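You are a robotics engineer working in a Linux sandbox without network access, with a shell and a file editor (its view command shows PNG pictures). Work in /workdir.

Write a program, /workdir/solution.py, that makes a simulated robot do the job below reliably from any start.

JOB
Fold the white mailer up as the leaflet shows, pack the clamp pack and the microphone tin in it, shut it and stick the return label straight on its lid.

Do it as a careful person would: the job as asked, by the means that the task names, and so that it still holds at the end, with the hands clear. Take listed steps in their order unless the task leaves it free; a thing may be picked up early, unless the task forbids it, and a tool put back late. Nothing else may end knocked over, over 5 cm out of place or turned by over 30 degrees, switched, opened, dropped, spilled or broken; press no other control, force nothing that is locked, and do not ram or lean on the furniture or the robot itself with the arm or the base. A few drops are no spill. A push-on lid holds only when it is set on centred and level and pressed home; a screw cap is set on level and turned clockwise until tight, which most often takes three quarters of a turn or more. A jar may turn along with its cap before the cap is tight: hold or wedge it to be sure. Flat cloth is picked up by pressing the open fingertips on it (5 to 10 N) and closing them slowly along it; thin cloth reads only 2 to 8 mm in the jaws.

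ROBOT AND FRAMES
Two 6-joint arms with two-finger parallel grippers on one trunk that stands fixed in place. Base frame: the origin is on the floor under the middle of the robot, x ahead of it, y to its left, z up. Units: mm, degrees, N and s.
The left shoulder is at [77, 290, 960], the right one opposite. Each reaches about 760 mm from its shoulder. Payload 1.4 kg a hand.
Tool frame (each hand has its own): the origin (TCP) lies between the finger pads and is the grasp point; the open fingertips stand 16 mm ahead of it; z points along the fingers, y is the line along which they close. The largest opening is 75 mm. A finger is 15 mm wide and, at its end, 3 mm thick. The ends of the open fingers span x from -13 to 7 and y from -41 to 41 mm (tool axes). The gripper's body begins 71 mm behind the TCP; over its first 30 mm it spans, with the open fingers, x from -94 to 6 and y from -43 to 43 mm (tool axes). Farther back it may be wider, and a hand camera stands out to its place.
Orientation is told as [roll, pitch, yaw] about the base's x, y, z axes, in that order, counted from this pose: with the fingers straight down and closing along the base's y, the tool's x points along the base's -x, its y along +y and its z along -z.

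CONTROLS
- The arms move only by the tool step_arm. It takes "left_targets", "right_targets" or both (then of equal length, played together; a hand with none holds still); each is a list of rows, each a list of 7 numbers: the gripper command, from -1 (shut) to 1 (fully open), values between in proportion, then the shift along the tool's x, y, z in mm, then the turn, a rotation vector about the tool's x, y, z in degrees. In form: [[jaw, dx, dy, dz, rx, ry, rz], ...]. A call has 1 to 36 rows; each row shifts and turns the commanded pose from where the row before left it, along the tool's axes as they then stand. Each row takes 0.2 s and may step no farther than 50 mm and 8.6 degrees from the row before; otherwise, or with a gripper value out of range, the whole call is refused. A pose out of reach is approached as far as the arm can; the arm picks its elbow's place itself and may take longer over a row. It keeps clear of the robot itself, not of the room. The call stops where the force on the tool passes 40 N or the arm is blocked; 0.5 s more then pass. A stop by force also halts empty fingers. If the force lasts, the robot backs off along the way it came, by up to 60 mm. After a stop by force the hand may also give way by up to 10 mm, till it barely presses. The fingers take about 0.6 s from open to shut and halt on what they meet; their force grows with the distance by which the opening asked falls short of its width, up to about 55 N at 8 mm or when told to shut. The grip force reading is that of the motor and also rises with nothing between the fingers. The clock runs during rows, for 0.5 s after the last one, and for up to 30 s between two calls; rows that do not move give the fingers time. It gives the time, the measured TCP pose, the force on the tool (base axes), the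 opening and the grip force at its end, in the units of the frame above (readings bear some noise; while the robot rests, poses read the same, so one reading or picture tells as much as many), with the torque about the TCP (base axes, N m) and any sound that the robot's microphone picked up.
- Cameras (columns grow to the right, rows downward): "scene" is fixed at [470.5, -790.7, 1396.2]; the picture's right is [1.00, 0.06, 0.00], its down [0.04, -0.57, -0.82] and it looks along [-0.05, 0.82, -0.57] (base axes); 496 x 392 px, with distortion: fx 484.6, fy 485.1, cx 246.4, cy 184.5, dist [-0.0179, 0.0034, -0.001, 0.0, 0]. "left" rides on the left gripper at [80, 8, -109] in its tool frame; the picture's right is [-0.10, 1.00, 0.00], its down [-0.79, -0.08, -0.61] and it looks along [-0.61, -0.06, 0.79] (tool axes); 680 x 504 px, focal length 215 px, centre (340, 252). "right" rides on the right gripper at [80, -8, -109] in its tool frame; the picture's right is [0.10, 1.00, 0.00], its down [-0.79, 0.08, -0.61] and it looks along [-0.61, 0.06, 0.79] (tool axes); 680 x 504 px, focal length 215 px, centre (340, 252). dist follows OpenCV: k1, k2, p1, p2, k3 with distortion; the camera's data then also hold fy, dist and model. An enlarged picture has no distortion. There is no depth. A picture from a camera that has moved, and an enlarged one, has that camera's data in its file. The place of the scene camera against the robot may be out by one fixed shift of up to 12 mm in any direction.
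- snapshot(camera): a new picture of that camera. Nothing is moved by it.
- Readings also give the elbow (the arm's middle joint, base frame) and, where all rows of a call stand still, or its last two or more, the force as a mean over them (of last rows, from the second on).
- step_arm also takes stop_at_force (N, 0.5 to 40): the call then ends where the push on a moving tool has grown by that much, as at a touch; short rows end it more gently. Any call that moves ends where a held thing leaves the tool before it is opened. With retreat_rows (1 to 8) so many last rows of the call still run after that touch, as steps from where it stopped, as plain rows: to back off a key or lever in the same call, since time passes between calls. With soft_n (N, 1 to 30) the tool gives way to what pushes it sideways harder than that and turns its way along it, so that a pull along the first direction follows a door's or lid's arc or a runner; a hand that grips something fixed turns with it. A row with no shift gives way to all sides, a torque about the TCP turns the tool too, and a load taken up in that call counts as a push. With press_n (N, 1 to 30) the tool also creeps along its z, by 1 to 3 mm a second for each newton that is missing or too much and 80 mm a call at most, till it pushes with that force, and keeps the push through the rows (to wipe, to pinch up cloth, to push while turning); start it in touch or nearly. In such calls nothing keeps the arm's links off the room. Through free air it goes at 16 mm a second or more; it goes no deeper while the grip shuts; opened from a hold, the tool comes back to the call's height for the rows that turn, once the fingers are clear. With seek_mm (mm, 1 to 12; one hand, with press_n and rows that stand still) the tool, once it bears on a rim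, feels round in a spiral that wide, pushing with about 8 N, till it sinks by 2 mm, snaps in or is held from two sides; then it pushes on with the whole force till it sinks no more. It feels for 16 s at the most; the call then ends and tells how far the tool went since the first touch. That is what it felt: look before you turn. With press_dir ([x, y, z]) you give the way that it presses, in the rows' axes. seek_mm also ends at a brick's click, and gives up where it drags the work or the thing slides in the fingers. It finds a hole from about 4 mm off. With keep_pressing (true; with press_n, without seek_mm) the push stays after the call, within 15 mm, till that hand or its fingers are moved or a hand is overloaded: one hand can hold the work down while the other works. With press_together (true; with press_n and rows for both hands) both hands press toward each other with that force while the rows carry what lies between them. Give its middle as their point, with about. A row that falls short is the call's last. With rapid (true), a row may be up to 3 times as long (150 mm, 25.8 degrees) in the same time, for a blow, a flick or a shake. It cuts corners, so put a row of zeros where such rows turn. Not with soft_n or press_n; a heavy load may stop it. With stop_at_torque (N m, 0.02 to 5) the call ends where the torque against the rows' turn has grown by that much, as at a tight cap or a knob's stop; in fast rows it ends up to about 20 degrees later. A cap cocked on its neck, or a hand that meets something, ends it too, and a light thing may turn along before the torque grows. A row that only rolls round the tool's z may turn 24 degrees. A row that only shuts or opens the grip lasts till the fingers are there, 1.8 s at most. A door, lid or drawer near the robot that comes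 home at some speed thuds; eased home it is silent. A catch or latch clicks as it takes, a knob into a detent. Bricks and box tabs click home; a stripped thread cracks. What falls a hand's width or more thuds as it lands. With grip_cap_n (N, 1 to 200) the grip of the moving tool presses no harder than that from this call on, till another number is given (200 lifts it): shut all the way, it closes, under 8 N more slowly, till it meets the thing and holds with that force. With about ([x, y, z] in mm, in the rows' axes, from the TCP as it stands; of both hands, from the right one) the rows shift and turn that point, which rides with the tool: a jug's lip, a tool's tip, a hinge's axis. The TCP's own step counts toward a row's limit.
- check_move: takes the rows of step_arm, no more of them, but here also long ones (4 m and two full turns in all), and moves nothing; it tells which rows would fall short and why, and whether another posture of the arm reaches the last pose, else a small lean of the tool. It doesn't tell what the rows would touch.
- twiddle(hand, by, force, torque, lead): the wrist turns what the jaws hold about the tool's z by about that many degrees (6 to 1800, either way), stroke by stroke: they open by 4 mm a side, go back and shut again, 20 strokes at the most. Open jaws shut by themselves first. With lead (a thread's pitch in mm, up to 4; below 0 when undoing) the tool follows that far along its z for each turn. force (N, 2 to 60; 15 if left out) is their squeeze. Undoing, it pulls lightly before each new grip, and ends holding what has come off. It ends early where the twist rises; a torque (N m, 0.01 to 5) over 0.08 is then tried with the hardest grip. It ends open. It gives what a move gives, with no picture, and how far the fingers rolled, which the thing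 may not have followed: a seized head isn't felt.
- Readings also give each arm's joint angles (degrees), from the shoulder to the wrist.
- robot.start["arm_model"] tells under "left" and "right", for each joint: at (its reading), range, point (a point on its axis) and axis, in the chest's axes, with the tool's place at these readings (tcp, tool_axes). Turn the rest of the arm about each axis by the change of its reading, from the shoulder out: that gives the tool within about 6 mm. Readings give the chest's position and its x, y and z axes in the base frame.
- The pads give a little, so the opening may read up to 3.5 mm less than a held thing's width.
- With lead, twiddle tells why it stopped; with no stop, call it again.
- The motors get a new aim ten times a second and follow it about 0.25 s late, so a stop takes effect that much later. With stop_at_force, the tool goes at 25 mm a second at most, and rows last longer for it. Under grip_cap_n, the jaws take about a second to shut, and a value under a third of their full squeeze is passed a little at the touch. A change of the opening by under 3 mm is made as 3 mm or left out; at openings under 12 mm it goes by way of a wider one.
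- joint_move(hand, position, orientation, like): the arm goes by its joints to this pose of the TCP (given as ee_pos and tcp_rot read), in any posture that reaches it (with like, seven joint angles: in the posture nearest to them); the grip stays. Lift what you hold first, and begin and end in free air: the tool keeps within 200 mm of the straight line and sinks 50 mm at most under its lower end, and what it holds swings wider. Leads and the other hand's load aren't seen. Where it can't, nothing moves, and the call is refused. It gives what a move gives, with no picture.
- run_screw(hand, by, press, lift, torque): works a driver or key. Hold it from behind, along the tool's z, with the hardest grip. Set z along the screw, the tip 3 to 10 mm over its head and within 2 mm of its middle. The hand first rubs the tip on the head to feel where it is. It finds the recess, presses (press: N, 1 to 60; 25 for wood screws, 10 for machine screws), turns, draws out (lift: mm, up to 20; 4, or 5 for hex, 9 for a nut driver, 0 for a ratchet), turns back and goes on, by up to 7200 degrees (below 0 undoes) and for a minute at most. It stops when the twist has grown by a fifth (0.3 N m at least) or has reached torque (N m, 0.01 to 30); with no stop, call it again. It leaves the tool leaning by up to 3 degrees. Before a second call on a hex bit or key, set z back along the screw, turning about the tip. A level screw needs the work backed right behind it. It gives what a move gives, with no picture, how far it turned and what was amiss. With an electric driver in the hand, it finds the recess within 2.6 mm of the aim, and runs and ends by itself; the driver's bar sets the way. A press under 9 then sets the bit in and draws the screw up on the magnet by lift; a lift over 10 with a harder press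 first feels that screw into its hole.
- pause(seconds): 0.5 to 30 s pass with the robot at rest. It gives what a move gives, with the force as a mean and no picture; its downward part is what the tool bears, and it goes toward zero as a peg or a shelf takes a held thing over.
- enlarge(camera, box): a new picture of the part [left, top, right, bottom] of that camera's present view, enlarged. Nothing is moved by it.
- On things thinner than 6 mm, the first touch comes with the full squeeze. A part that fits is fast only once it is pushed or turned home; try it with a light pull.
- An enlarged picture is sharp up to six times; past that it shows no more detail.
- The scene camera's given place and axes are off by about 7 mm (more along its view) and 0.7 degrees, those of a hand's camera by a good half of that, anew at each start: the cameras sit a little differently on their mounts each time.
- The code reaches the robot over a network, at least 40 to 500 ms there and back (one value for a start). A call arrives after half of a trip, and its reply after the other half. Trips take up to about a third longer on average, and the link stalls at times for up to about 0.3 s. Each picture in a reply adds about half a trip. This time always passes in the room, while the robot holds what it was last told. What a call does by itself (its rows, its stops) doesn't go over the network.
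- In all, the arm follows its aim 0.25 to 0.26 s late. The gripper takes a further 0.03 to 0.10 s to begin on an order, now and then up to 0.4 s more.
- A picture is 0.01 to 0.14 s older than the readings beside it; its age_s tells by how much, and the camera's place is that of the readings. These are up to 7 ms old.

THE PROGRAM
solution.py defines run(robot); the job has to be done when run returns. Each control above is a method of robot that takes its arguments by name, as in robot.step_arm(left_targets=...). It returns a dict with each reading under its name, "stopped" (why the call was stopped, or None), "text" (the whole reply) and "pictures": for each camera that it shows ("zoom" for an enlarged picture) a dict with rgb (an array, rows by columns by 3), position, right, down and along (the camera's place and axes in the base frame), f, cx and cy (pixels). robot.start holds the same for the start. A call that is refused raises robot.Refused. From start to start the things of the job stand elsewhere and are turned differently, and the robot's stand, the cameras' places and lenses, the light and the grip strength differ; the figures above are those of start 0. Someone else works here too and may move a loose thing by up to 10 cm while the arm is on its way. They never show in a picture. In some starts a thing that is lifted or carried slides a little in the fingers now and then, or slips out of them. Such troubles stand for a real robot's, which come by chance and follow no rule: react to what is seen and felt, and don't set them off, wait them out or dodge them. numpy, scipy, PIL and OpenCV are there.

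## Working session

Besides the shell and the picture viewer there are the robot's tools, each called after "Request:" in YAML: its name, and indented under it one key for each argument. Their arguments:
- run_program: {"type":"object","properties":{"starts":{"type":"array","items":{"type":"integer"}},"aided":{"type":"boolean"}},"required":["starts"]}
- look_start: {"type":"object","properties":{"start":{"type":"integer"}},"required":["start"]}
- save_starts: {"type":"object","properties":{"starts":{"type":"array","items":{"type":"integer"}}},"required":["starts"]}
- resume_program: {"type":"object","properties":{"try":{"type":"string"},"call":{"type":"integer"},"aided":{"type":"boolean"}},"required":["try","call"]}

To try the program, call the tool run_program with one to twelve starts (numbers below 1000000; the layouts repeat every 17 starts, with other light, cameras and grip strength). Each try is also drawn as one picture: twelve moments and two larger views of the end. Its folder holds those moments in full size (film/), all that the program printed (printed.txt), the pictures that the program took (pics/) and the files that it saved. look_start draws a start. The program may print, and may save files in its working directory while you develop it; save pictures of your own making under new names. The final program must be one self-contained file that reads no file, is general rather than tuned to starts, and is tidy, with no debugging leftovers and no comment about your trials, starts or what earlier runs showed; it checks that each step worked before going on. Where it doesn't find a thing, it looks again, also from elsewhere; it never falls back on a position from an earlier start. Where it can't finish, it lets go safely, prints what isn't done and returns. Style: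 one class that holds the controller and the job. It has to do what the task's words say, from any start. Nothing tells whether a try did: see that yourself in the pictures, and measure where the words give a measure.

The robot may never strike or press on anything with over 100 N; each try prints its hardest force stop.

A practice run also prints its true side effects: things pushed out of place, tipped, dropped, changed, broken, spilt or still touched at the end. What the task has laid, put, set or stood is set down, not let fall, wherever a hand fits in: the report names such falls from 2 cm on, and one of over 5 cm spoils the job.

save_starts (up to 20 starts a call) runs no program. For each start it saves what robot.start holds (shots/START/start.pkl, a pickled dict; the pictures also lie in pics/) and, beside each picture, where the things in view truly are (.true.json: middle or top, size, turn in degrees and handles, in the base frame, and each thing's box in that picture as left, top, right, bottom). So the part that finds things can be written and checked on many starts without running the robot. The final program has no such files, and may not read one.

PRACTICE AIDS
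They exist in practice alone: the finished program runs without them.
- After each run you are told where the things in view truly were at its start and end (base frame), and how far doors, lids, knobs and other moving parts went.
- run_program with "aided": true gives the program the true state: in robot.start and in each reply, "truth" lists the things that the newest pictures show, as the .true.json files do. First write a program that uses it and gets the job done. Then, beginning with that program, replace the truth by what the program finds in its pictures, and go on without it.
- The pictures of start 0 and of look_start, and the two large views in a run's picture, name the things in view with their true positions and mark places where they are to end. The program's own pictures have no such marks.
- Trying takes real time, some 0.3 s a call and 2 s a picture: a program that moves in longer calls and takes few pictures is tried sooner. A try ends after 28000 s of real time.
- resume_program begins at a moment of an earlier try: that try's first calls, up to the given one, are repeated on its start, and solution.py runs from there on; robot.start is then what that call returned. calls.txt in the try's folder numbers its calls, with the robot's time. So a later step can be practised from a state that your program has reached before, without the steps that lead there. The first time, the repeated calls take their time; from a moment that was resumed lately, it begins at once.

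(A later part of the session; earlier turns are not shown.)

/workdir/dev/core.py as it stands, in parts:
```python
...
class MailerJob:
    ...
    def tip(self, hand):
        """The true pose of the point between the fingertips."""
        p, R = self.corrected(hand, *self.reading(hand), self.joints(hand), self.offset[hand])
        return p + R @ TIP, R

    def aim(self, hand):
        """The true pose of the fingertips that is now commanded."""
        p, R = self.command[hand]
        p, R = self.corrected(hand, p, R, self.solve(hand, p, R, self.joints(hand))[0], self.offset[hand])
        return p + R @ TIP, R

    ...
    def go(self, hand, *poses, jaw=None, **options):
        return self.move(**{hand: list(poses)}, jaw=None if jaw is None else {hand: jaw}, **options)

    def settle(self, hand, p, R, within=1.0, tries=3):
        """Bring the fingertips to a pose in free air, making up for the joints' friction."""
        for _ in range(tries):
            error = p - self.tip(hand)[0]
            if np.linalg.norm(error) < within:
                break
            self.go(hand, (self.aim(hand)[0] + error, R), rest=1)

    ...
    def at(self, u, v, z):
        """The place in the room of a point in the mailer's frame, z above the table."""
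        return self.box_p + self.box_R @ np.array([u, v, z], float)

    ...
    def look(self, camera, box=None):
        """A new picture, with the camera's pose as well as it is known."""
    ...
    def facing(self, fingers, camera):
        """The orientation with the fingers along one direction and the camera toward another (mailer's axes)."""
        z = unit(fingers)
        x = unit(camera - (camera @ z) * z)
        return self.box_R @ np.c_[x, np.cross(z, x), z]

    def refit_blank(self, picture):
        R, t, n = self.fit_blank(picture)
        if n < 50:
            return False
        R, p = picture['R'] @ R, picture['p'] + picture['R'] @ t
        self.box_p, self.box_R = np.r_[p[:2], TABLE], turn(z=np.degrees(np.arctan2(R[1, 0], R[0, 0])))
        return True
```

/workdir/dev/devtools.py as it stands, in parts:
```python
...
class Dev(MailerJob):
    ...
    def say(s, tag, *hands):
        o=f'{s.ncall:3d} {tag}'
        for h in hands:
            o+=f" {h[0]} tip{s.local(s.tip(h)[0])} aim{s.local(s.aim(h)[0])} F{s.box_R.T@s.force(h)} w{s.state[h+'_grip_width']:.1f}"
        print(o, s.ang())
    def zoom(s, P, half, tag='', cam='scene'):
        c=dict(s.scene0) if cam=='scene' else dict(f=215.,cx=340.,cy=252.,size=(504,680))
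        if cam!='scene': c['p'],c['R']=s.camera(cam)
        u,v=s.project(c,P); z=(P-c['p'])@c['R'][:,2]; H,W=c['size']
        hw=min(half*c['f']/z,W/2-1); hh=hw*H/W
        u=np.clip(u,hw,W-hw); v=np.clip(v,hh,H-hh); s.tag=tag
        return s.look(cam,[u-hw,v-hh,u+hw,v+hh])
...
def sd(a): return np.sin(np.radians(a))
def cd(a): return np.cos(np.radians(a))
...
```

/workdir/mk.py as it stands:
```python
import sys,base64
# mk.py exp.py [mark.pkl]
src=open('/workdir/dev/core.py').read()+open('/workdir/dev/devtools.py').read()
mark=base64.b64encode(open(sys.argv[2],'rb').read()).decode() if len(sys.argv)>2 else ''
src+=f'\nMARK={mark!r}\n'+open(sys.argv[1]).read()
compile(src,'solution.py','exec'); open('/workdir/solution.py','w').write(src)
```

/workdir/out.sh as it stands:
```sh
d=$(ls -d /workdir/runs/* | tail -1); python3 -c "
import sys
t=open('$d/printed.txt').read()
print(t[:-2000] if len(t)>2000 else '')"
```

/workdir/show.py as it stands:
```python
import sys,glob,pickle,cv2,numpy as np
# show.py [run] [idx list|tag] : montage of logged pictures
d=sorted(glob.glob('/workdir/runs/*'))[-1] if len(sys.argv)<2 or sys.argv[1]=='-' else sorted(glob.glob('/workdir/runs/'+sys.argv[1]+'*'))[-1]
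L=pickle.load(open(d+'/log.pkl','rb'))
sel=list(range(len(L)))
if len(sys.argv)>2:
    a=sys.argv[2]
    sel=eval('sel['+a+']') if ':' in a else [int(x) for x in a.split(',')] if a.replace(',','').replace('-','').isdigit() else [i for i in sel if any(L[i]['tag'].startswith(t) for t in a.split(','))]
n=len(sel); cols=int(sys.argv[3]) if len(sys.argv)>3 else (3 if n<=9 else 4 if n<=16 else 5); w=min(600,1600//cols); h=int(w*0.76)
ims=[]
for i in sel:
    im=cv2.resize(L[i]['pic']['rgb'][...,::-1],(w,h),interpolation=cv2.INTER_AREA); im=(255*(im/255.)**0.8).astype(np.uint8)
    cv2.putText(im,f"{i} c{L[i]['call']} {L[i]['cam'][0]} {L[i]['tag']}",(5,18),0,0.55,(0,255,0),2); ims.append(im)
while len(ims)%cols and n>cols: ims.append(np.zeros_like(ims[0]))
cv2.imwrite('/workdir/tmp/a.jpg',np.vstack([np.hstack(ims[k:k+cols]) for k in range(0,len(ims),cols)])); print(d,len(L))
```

Request:
resume_program:
  try: "010_start0"
  call: 60
  aided: true

```text
start 0: the program ran to its end; ended at 127 s after 19 calls; force stops 0; side effects: ml box is still touched; picture: runs/011_start0/film.png
truly, at the start (base frame, mm): white mailer middle [432.0, -7.0, 741.0], turned -121.0 degrees; clamp pack middle [454.0, 276.0, 752.0], turned -25.0 degrees; white mailer inside top [435.0, -9.0, 743.0], turned -121.0 degrees; microphone tin middle [500.0, 360.0, 752.0], turned -29.0 degrees; return label middle [460.0, -315.0, 815.0], turned -101.0 degrees; white mailer left front ear middle [417.0, 122.0, 741.0], turned to -0.0 degrees (shut 90.0, open 0.0); white mailer front wall middle [364.0, 35.0, 741.0], turned to 0.0 degrees (shut 90.0, open 0.0); white mailer right front ear middle [312.0, -54.0, 741.0], turned to -0.0 degrees (shut 90.0, open 0.0); white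 mailer right wall top middle [358.0, -130.0, 741.0], turned to -0.0 degrees (shut 90.0, open 0.0); white mailer right inner wall middle [342.0, -156.0, 741.0], turned to -0.0 degrees (shut 90.0, open 0.0); white mailer left outer wall middle [490.0, 89.0, 741.0], turned to -0.0 degrees (shut 90.0, open 0.0); white mailer right outer wall middle [374.0, -103.0, 741.0], turned to -0.0 degrees (shut 90.0, open 0.0); white mailer left wall top middle [506.0, 117.0, 741.0], turned to -0.0 degrees (shut 90.0, open 0.0); white mailer left inner wall middle [522.0, 143.0, 741.0], turned to -0.0 degrees (shut 90.0, open 0.0); white mailer right back ear middle [446.0, -135.0, 741.0], turned to 0.0 degrees (shut 90.0, open 0.0); loan tray middle [477.0, 318.0, 744.0], turned -29.0 degrees
truly, at the end (base frame, mm): white mailer middle [453.0, -2.0, 741.0], turned -119.0 degrees; clamp pack middle [454.0, 276.0, 752.0], turned -25.0 degrees; white mailer inside top [456.0, -4.0, 743.0], turned -119.0 degrees; microphone tin middle [500.0, 360.0, 752.0], turned -29.0 degrees; return label middle [460.0, -315.0, 815.0], turned -101.0 degrees; white mailer left outer wall middle [507.0, 96.0, 741.0], turned to 0.0 degrees (shut 90.0, open 0.0); white mailer left back ear middle [571.0, 49.0, 742.0], turned to 0.0 degrees (shut 90.0, open 0.0); white mailer back wall middle [523.0, -41.0, 741.0], turned to 0.0 degrees (shut 90.0, open 0.0); white mailer left wall top middle [522.0, 123.0, 742.0], turned to 0.0 degrees (shut 90.0, open 0.0); white mailer front wall middle [383.0, 36.0, 742.0], turned to -0.0 degrees (shut 90.0, open 0.0); white mailer left front ear middle [433.0, 125.0, 742.0], turned to 0.0 degrees (shut 90.0, open 0.0); white mailer right front ear middle [334.0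, -54.0, 742.0], turned to 0.0 degrees (shut 90.0, open 0.0); white mailer left inner wall middle [537.0, 151.0, 742.0], turned to -0.0 degrees (shut 90.0, open 0.0); white mailer left lid wing middle [636.0, 2.0, 742.0], turned to 0.0 degrees (shut 90.0, open 0.0); white mailer lid middle [591.0, -79.0, 741.0], turned to 0.0 degrees (shut 90.0, open 0.0); white mailer right back ear middle [472.0, -130.0, 742.0], turned to 0.0 degrees (shut 90.0, open 0.0)
truly, parts that move: white mailer left front ear turns from 90 (shut) to 0 (open) degrees: -0 at the start, -0 to -0 on the way, 0 at the end; white mailer front wall turns from 90 (shut) to 0 (open) degrees: 0 at the start, 0 to 0 on the way, -0 at the end; white mailer right front ear turns from 90 (shut) to 0 (open) degrees: -0 at the start, -0 to -0 on the way, 0 at the end; white mailer right wall top turns from 90 (shut) to 0 (open) degrees: -0 at the start, -0 to -0 on the way, -0 at the end; white mailer right inner wall turns from 90 (shut) to 0 (open) degrees: -0 at the start, -0 to -0 on the way, -0 at the end; white mailer left outer wall turns from 90 (shut) to 0 (open) degrees: -0 at the start, -0 to -0 on the way, 0 at the end; white mailer right outer wall turns from 90 (shut) to 0 (open) degrees: -0 at the start, -0 to -0 on the way, 0 at the end; white mailer left wall top turns from 90 (shut) to 0 (open) degrees: -0 at the start, -0 to -0 on the way, 0 at the end
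 64 down r tip[-118.2  -45.2    5.5] aim[-115.1  -49.    -3. ] F[-1.1  1.1  4.8] w0.0  | box [444.0, 4.0, 741.0] -32 tilt 0
 65 push r tip[-117.1  -44.9    5.2] aim[-108.  -45.   -3.] F[-2.1 -4.7  4.4] w0.0  | box [444.0, 4.0, 741.0] -32 tilt 0
 66 push r tip[-113.8  -43.5    4.8] aim[-98. -45.  -3.] F[-3.8 -5.   6.6] w0.0  | box [444.0, 4.0, 741.0] -32 tilt 0
 67 push r tip[-101.9  -39.4    5.1] aim[-88. -45.  -3.] F[-3.1 -1.5  3.5] w0.0  | box [448.0, 1.0, 741.0] -31 tilt 0
MARK push call 68
 69 a5 r tip[-97.4 -40.    5.9] aim[-88.3 -45.    6.6] F[-1.6  3.  -0.2] w0.0  | box [451.0, -1.0, 741.0] -30 tilt 0
 70 a10 r tip[-95.7 -43.1   6.1] aim[-87.8 -45.   11.6] F[-1.2  3.  -1.3] w0.0  | box [452.0, -2.0, 741.0] -29 tilt 0
 71 a15 r tip[-94.4 -45.1   7.5] aim[-87.1 -45.   16.5] F[-1.6  2.1 -1.3] w0.0  | box [452.0, -2.0, 741.0] -29 tilt 0
 72 a20 r tip[-89.8 -46.1  12.1] aim[-86.2 -45.   21.3] F[-0.5 -0.8 -1.5] w0.0  | box [452.0, -2.0, 741.0] -29 tilt 0
 73 a30 r tip[-86.3 -46.5  22.7] aim[-83.4 -45.   30.5] F[-0.8  1.6 -1.7] w0.0  | box [452.0, -2.0, 741.0] -29 tilt 0
 74 a40 r tip[-83.1 -48.   30.3] aim[-79.7 -45.   38.8] F[-0.4 -0.5 -0.8] w0.0  | box [452.0, -2.0, 741.0] -29 tilt 0
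 75 a50 r tip[-78.4 -47.9  36.7] aim[-75.2 -45.   45.9] F[ 0.8  0.  -1.5] w0.0  | box [452.0, -2.0, 741.0] -29 tilt 0
 76 a60 r tip[-72.9 -47.4  43. ] aim[-69.9 -45.   51.7] F[-0.1  0.3 -1.8] w0.0  | box [452.0, -2.0, 741.0] -29 tilt 0
 78 off r tip[-129.2  -46.4   58.2] aim[-130.  -45.   60.] F[ 0.7 -1.5 -0.9] w0.0  | box [453.0, -2.0, 741.0] -29 tilt 0
```

```bash
cd /workdir; python3 show.py - 0,1 2
```

```text
/workdir/runs/011_start0 3
```

View /workdir/tmp/a.jpg

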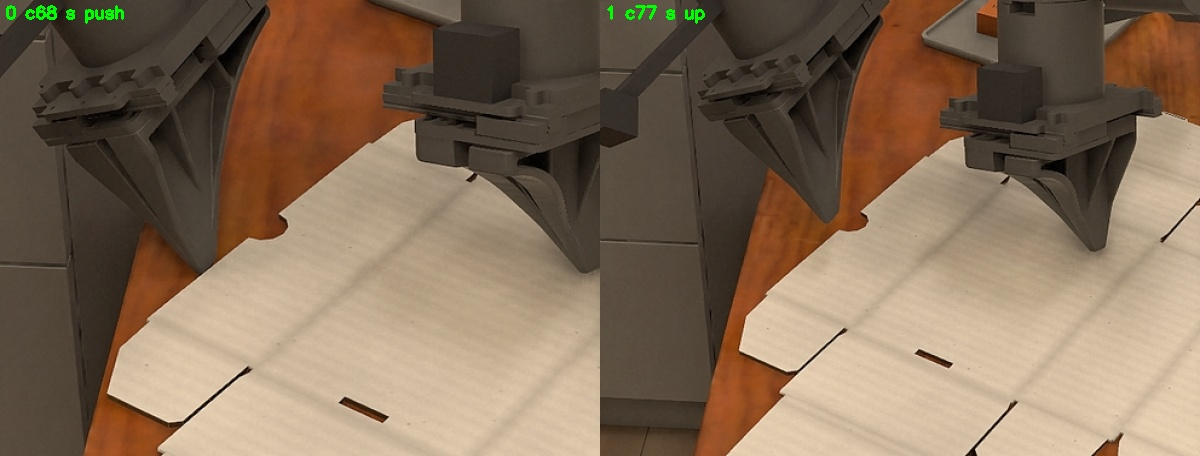

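```bash
cd /workdir
cat > dev/e8.py <<'E'
def trial(s,lean,jaw,push,v=-45):
    R=s.facing([sd(lean),0.0,-cd(lean)],np.array([0,-1.,0]))
    o=-R[:,1]*jaw/2
    s.go('right',(s.at(-125,v,60)+o,R),jaw=jaw,rest=1)
    print('refit',s.refit_blank(s.look('right')),s.box_p)
    p=s.at(-116,v,12)+o
    s.go('right',(p,R),rest=1); s.settle('right',p,R)
    b=s.aim('right')[0]-s.tip('right')[0]; b[2]=0
    s.go('right',(s.at(-116,v,-2)+b+o,R),step=4); s.say('down','right')
    s.go('right',(s.at(-109+push,v,-2)+o,R),step=4); s.say('push','right')
    for a in (8,16,24,34,45):
        r=57.5-push
        s.go('right',(s.at(-51.4-r*cd(a),v,1.5+58*sd(a))+o,R),step=4); s.say(f'a{a}','right')
    s.zoom(s.at(-60,0,20),170,'up')
    s.go('right',(s.at(-130,v,60)+o,R),step=10,rest=2); s.say('off','right')
def experiment(s):
    s.go('left',(s.at(10,50,-42),s.aim('left')[1]),step=4); s.say('hold','left')
    trial(s,25,30,30)
    s.mark('t1')
    trial(s,8,60,36)
E
python3 mk.py dev/e8.py tmp/hold0.pkl
```

```text
(no output)
```

Request:
resume_program:
  try: "010_start0"
  call: 60
  aided: true

```text
start 0: the program ran to its end; ended at 132 s after 31 calls; force stops 0; side effects: ml box is still touched; picture: runs/012_start0/film.png
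truly, at the start (base frame, mm): white mailer middle [432.0, -7.0, 741.0], turned -121.0 degrees; clamp pack middle [454.0, 276.0, 752.0], turned -25.0 degrees; white mailer inside top [435.0, -9.0, 743.0], turned -121.0 degrees; microphone tin middle [500.0, 360.0, 752.0], turned -29.0 degrees; return label middle [460.0, -315.0, 815.0], turned -101.0 degrees; white mailer left front ear middle [417.0, 122.0, 741.0], turned to -0.0 degrees (shut 90.0, open 0.0); white mailer front wall middle [364.0, 35.0, 741.0], turned to 0.0 degrees (shut 90.0, open 0.0); white mailer right front ear middle [312.0, -54.0, 741.0], turned to -0.0 degrees (shut 90.0, open 0.0); white mailer right wall top middle [358.0, -130.0, 741.0], turned to -0.0 degrees (shut 90.0, open 0.0); white mailer right inner wall middle [342.0, -156.0, 741.0], turned to -0.0 degrees (shut 90.0, open 0.0); white mailer left outer wall middle [490.0, 89.0, 741.0], turned to -0.0 degrees (shut 90.0, open 0.0); white mailer right outer wall middle [374.0, -103.0, 741.0], turned to -0.0 degrees (shut 90.0, open 0.0); white mailer left wall top middle [506.0, 117.0, 741.0], turned to -0.0 degrees (shut 90.0, open 0.0); white mailer left inner wall middle [522.0, 143.0, 741.0], turned to -0.0 degrees (shut 90.0, open 0.0); white mailer right back ear middle [446.0, -135.0, 741.0], turned to 0.0 degrees (shut 90.0, open 0.0); loan tray middle [477.0, 318.0, 744.0], turned -29.0 degrees
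truly, at the end (base frame, mm): white mailer middle [444.0, 4.0, 741.0], turned -122.0 degrees; clamp pack middle [454.0, 276.0, 752.0], turned -25.0 degrees; white mailer inside top [447.0, 2.0, 743.0], turned -122.0 degrees; return label middle [460.0, -315.0, 815.0], turned -101.0 degrees; white mailer left outer wall middle [503.0, 99.0, 741.0], turned to 0.0 degrees (shut 90.0, open 0.0); white mailer left back ear middle [564.0, 50.0, 742.0], turned to 0.0 degrees (shut 90.0, open 0.0); white mailer back wall middle [512.0, -38.0, 741.0], turned to 0.0 degrees (shut 90.0, open 0.0); white mailer left wall top middle [520.0, 126.0, 742.0], turned to -0.0 degrees (shut 90.0, open 0.0); white mailer left front ear middle [431.0, 133.0, 742.0], turned to 0.0 degrees (shut 90.0, open 0.0); white mailer front wall middle [376.0, 46.0, 742.0], turned to 0.0 degrees (shut 90.0, open 0.0); white mailer right front ear middle [323.0, -41.0, 742.0], turned to 0.0 degrees (shut 90.0, open 0.0); white mailer left inner wall middle [536.0, 153.0, 742.0], turned to -0.0 degrees (shut 90.0, open 0.0); white mailer left lid wing middle [627.0, -1.0, 742.0], turned to 0.0 degrees (shut 90.0, open 0.0); white mailer lid middle [578.0, -80.0, 742.0], turned to -0.0 degrees (shut 90.0, open 0.0); white mailer right outer wall middle [384.0, -91.0, 742.0], turned to -0.0 degrees (shut 90.0, open 0.0); white mailer right wall top middle [367.0, -118.0, 742.0], turned to -0.0 degrees (shut 90.0, open 0.0)
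truly, parts that move: white mailer left front ear turns from 90 (shut) to 0 (open) degrees: -0 at the start, -0 to -0 on the way, 0 at the end; white mailer front wall turns from 90 (shut) to 0 (open) degrees: 0 at the start, 0 to 0 on the way, 0 at the end; white mailer right front ear turns from 90 (shut) to 0 (open) degrees: -0 at the start, -0 to -0 on the way, 0 at the end; white mailer right wall top turns from 90 (shut) to 0 (open) degrees: -0 at the start, -0 to -0 on the way, -0 at the end; white mailer right inner wall turns from 90 (shut) to 0 (open) degrees: -0 at the start, -0 to -0 on the way, -0 at the end; white mailer left outer wall turns from 90 (shut) to 0 (open) degrees: -0 at the start, -0 to -0 on the way, 0 at the end; white mailer right outer wall turns from 90 (shut) to 0 (open) degrees: -0 at the start, -0 to -0 on the way, -0 at the end; white mailer left wall top turns from 90 (shut) to 0 (open) degrees: -0 at the start, -0 to -0 on the way, -0 at the end
32.0 mm and 4.0 degrees)
   ! 81 right hand out of reach, approached as far as the arm can: row 1 (row 1: the arm would meet the other arm; short by 27.0 mm and 4.0 degrees)
   ! 82 right hand out of reach, approached as far as the arm can: row 1 (row 1: the arm would meet the other arm; short by 28.0 mm and 4.0 degrees)
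   ! 83 right hand out of reach, approached as far as the arm can: row 1 (row 1: the arm would meet the other arm; short by 4.0 mm and 1.0 degrees)
 83 down r tip[ -87.2 -121.   106.7] aim[ -87.2 -121.   106.7] F[-0.2 -2.4  0.2] w60.1  | box [443.0, 4.0, 741.0] -32 tilt 0
   ! 84 right hand out of reach, approached as far as the arm can: row 1 (row 1: the arm would meet the other arm; short by 4.0 mm and 0.0 degrees)
 84 push r tip[ -87.1 -121.   106.7] aim[ -87.1 -121.   106.7] F[ 0.2 -3.4 -0.4] w60.1  | box [443.0, 4.0, 741.0] -32 tilt 0
   ! 85 right hand out of reach, approached as far as the arm can: row 1 (row 1: the arm would meet the other arm; short by 4.0 mm and 1.0 degrees)
 85 a8 r tip[ -87.1 -120.9  106.7] aim[ -87.1 -120.9  106.7] F[ 0.9 -3.3 -0.8] w60.1  | box [443.0, 4.0, 741.0] -32 tilt 0
   ! 86 right hand out of reach, approached as far as the arm can: row 1 (row 1: the arm would meet the other arm; short by 5.0 mm and 1.0 degrees)
 86 a16 r tip[ -87.1 -120.9  106.8] aim[ -87.1 -120.9  106.8] F[ 0.4 -2.8 -0.3] w60.1  | box [444.0, 4.0, 741.0] -32 tilt 0
   ! 87 right hand out of reach, approached as far as the arm can: row 1 (row 1: the arm would meet the other arm; short by 4.0 mm and 1.0 degrees)
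 87 a24 r tip[ -87.1 -120.9  106.8] aim[ -87.1 -120.9  106.8] F[-0.2 -2.6  0.3] w60.1  | box [444.0, 4.0, 741.0] -32 tilt 0
   ! 88 right hand out of reach, approached as far as the arm can: row 1 (row 1: the arm would meet the other arm; short by 3.0 mm and 1.0 degrees)
 88 a34 r tip[ -87.2 -120.8  106.8] aim[ -87.2 -120.8  106.8] F[ 1.  -1.5  0. ] w60.1  | box [444.0, 4.0, 741.0] -32 tilt 0
   ! 89 right hand out of reach, approached as far as the arm can: row 1 (row 1: the arm would meet the other arm; short by 4.0 mm and 1.0 degrees)
 89 a45 r tip[ -87.2 -120.8  106.8] aim[ -87.2 -120.8  106.8] F[ 0.8 -2.7  0.8] w60.1  | box [444.0, 4.0, 741.0] -32 tilt 0
   ! 91 right hand out of reach, approached as far as the arm can: row 1 (row 1: the arm would meet the other arm; short by 9.0 mm and 2.0 degrees)
 91 off r tip[ -87.4 -120.9  106.7] aim[ -87.4 -120.9  106.7] F[ 0.3 -3.5  0.3] w60.1  | box [444.0, 4.0, 741.0] -32 tilt 0
```

```bash
cd /workdir; sh out.sh; python3 show.py - : 4
```

```text
 61 hold l tip[28.3 51.4  3.3] aim[ 10.  50. -42.] F[-2.8 -0.  16.9] w0.0  | box [443.0, 5.0, 741.0] -32 tilt 0
   ! 62 right hand out of reach, approached as far as the arm can: row 11 (row 11: the arm would meet the other arm; short by 6.0 mm and 1.0 degrees)
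refit True [441.2  -2.1 740. ]
   ! 64 right hand out of reach, approached as far as the arm can: row 1 (row 1: the arm would meet the other arm; short by 28.0 mm and 4.0 degrees)
   ! 65 right hand out of reach, approached as far as the arm can: row 1 (row 1: the arm would meet the other arm; short by 29.0 mm and 4.0 degrees)
   ! 66 right hand out of reach, approached as far as the arm can: row 1 (row 1: the arm would meet the other arm; short by 32.0 mm and 4.0 degrees)
   ! 67 right hand out of reach, approached as far as the arm can: row 1 (row 1: the arm would meet the other arm; short by 29.0 mm and 4.0 degrees)
   ! 68 right hand out of reach, approached as far as the arm can: row 1 (row 1: the arm would meet the other arm; short by 4.0 mm and 0.0 degrees)
 68 down r tip[ -87.5 -121.6  107. ] aim[ -87.4 -121.6  107. ] F[-0.2 -2.5 -0.4] w29.9  | box [443.0, 4.0, 741.0] -32 tilt 0
   ! 69 right hand out of reach, approached as far as the arm can: row 1 (row 1: the arm would meet the other arm; short by 4.0 mm and 0.0 degrees)
 69 push r tip[ -87.4 -121.5  107. ] aim[ -87.4 -121.5  107. ] F[-0.3 -2.5  0.3] w29.9  | box [443.0, 4.0, 741.0] -32 tilt 0
   ! 70 right hand out of reach, approached as far as the arm can: row 1 (row 1: the arm would meet the other arm; short by 3.0 mm and 0.0 degrees)
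 70 a8 r tip[ -87.4 -121.4  107. ] aim[ -87.4 -121.4  107. ] F[-0.5 -2.4  0.3] w29.9  | box [443.0, 4.0, 741.0] -32 tilt 0
   ! 71 right hand out of reach, approached as far as the arm can: row 1 (row 1: the arm would meet the other arm; short by 4.0 mm and 1.0 degrees)
 71 a16 r tip[ -87.4 -121.4  107. ] aim[ -87.4 -121.4  107. ] F[ 0.4 -2.9 -0.7] w29.9  | box [443.0, 4.0, 741.0] -32 tilt 0
   ! 72 right hand out of reach, approached as far as the arm can: row 1 (row 1: the arm would meet the other arm; short by 4.0 mm and 1.0 degrees)
 72 a24 r tip[ -87.4 -121.4  107. ] aim[ -87.4 -121.4  107. ] F[ 0.6 -2.8  0.2] w29.9  | box [443.0, 4.0, 741.0] -32 tilt 0
   ! 73 right hand out of reach, approached as far as the arm can: row 1 (row 1: the arm would meet the other arm; short by 4.0 mm and 1.0 degrees)
 73 a34 r tip[ -87.5 -121.4  107. ] aim[ -87.5 -121.4  107. ] F[ 0.3 -2.4 -0.8] w29.9  | box [443.0, 4.0, 741.0] -32 tilt 0
   ! 74 right hand out of reach, approached as far as the arm can: row 1 (row 1: the arm would meet the other arm; short by 4.0 mm and 1.0 degrees)
 74 a45 r tip[ -87.4 -121.3  107. ] aim[ -87.4 -121.3  107. ] F[-0.4 -3.1  0.6] w29.9  | box [443.0, 4.0, 741.0] -32 tilt 0
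   ! 76 right hand out of reach, approached as far as the arm can: row 1 (row 1: the arm would meet the other arm; short by 9.0 mm and 1.0 degrees)
 76 off r tip[ -87.4 -121.3  107. ] aim[ -87.4 -121.3  107. ] F[-0.5 -3.   0.2] w29.9  | box [443.0, 4.0, 741.0] -32 tilt 0
MARK t1 call 76
   ! 77 right hand out of reach, approached as far as the arm can: row 1 (row 1: the arm would meet the other arm; short by 27.0 mm and 6.0 degrees)
refit True [441.2  -1.8 740. ]
   ! 79 right hand out of reach, approached as far as the arm can: row 1 (row 1: the arm would meet the other arm; short by 30.0 mm and 4.0 degrees)
   ! 80 right hand out of reach, approached as far as the arm can: row 1 (row 1: the arm would meet the other arm; short by 32.0 mm and 4.0 degrees)
   ! 81 right hand out of reach, approached as far as the arm can: row 1 (row 1: the arm would meet the other arm; short by 27.0 mm and 4.0 degrees)
   ! 82 right hand out of reach, approached as far as the arm can: row 1 (row 1: the arm would meet the other arm; short by 28.0 mm and 4.0 degrees)
   ! 83 right hand out of reach, approached as far as the arm can: row 1 (row 1: the arm would meet the other arm; short by 4.0 mm and 1.0 degrees)
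 83 down r tip[ -87.2 -121.  
/workdir/runs/012_start0 4
```

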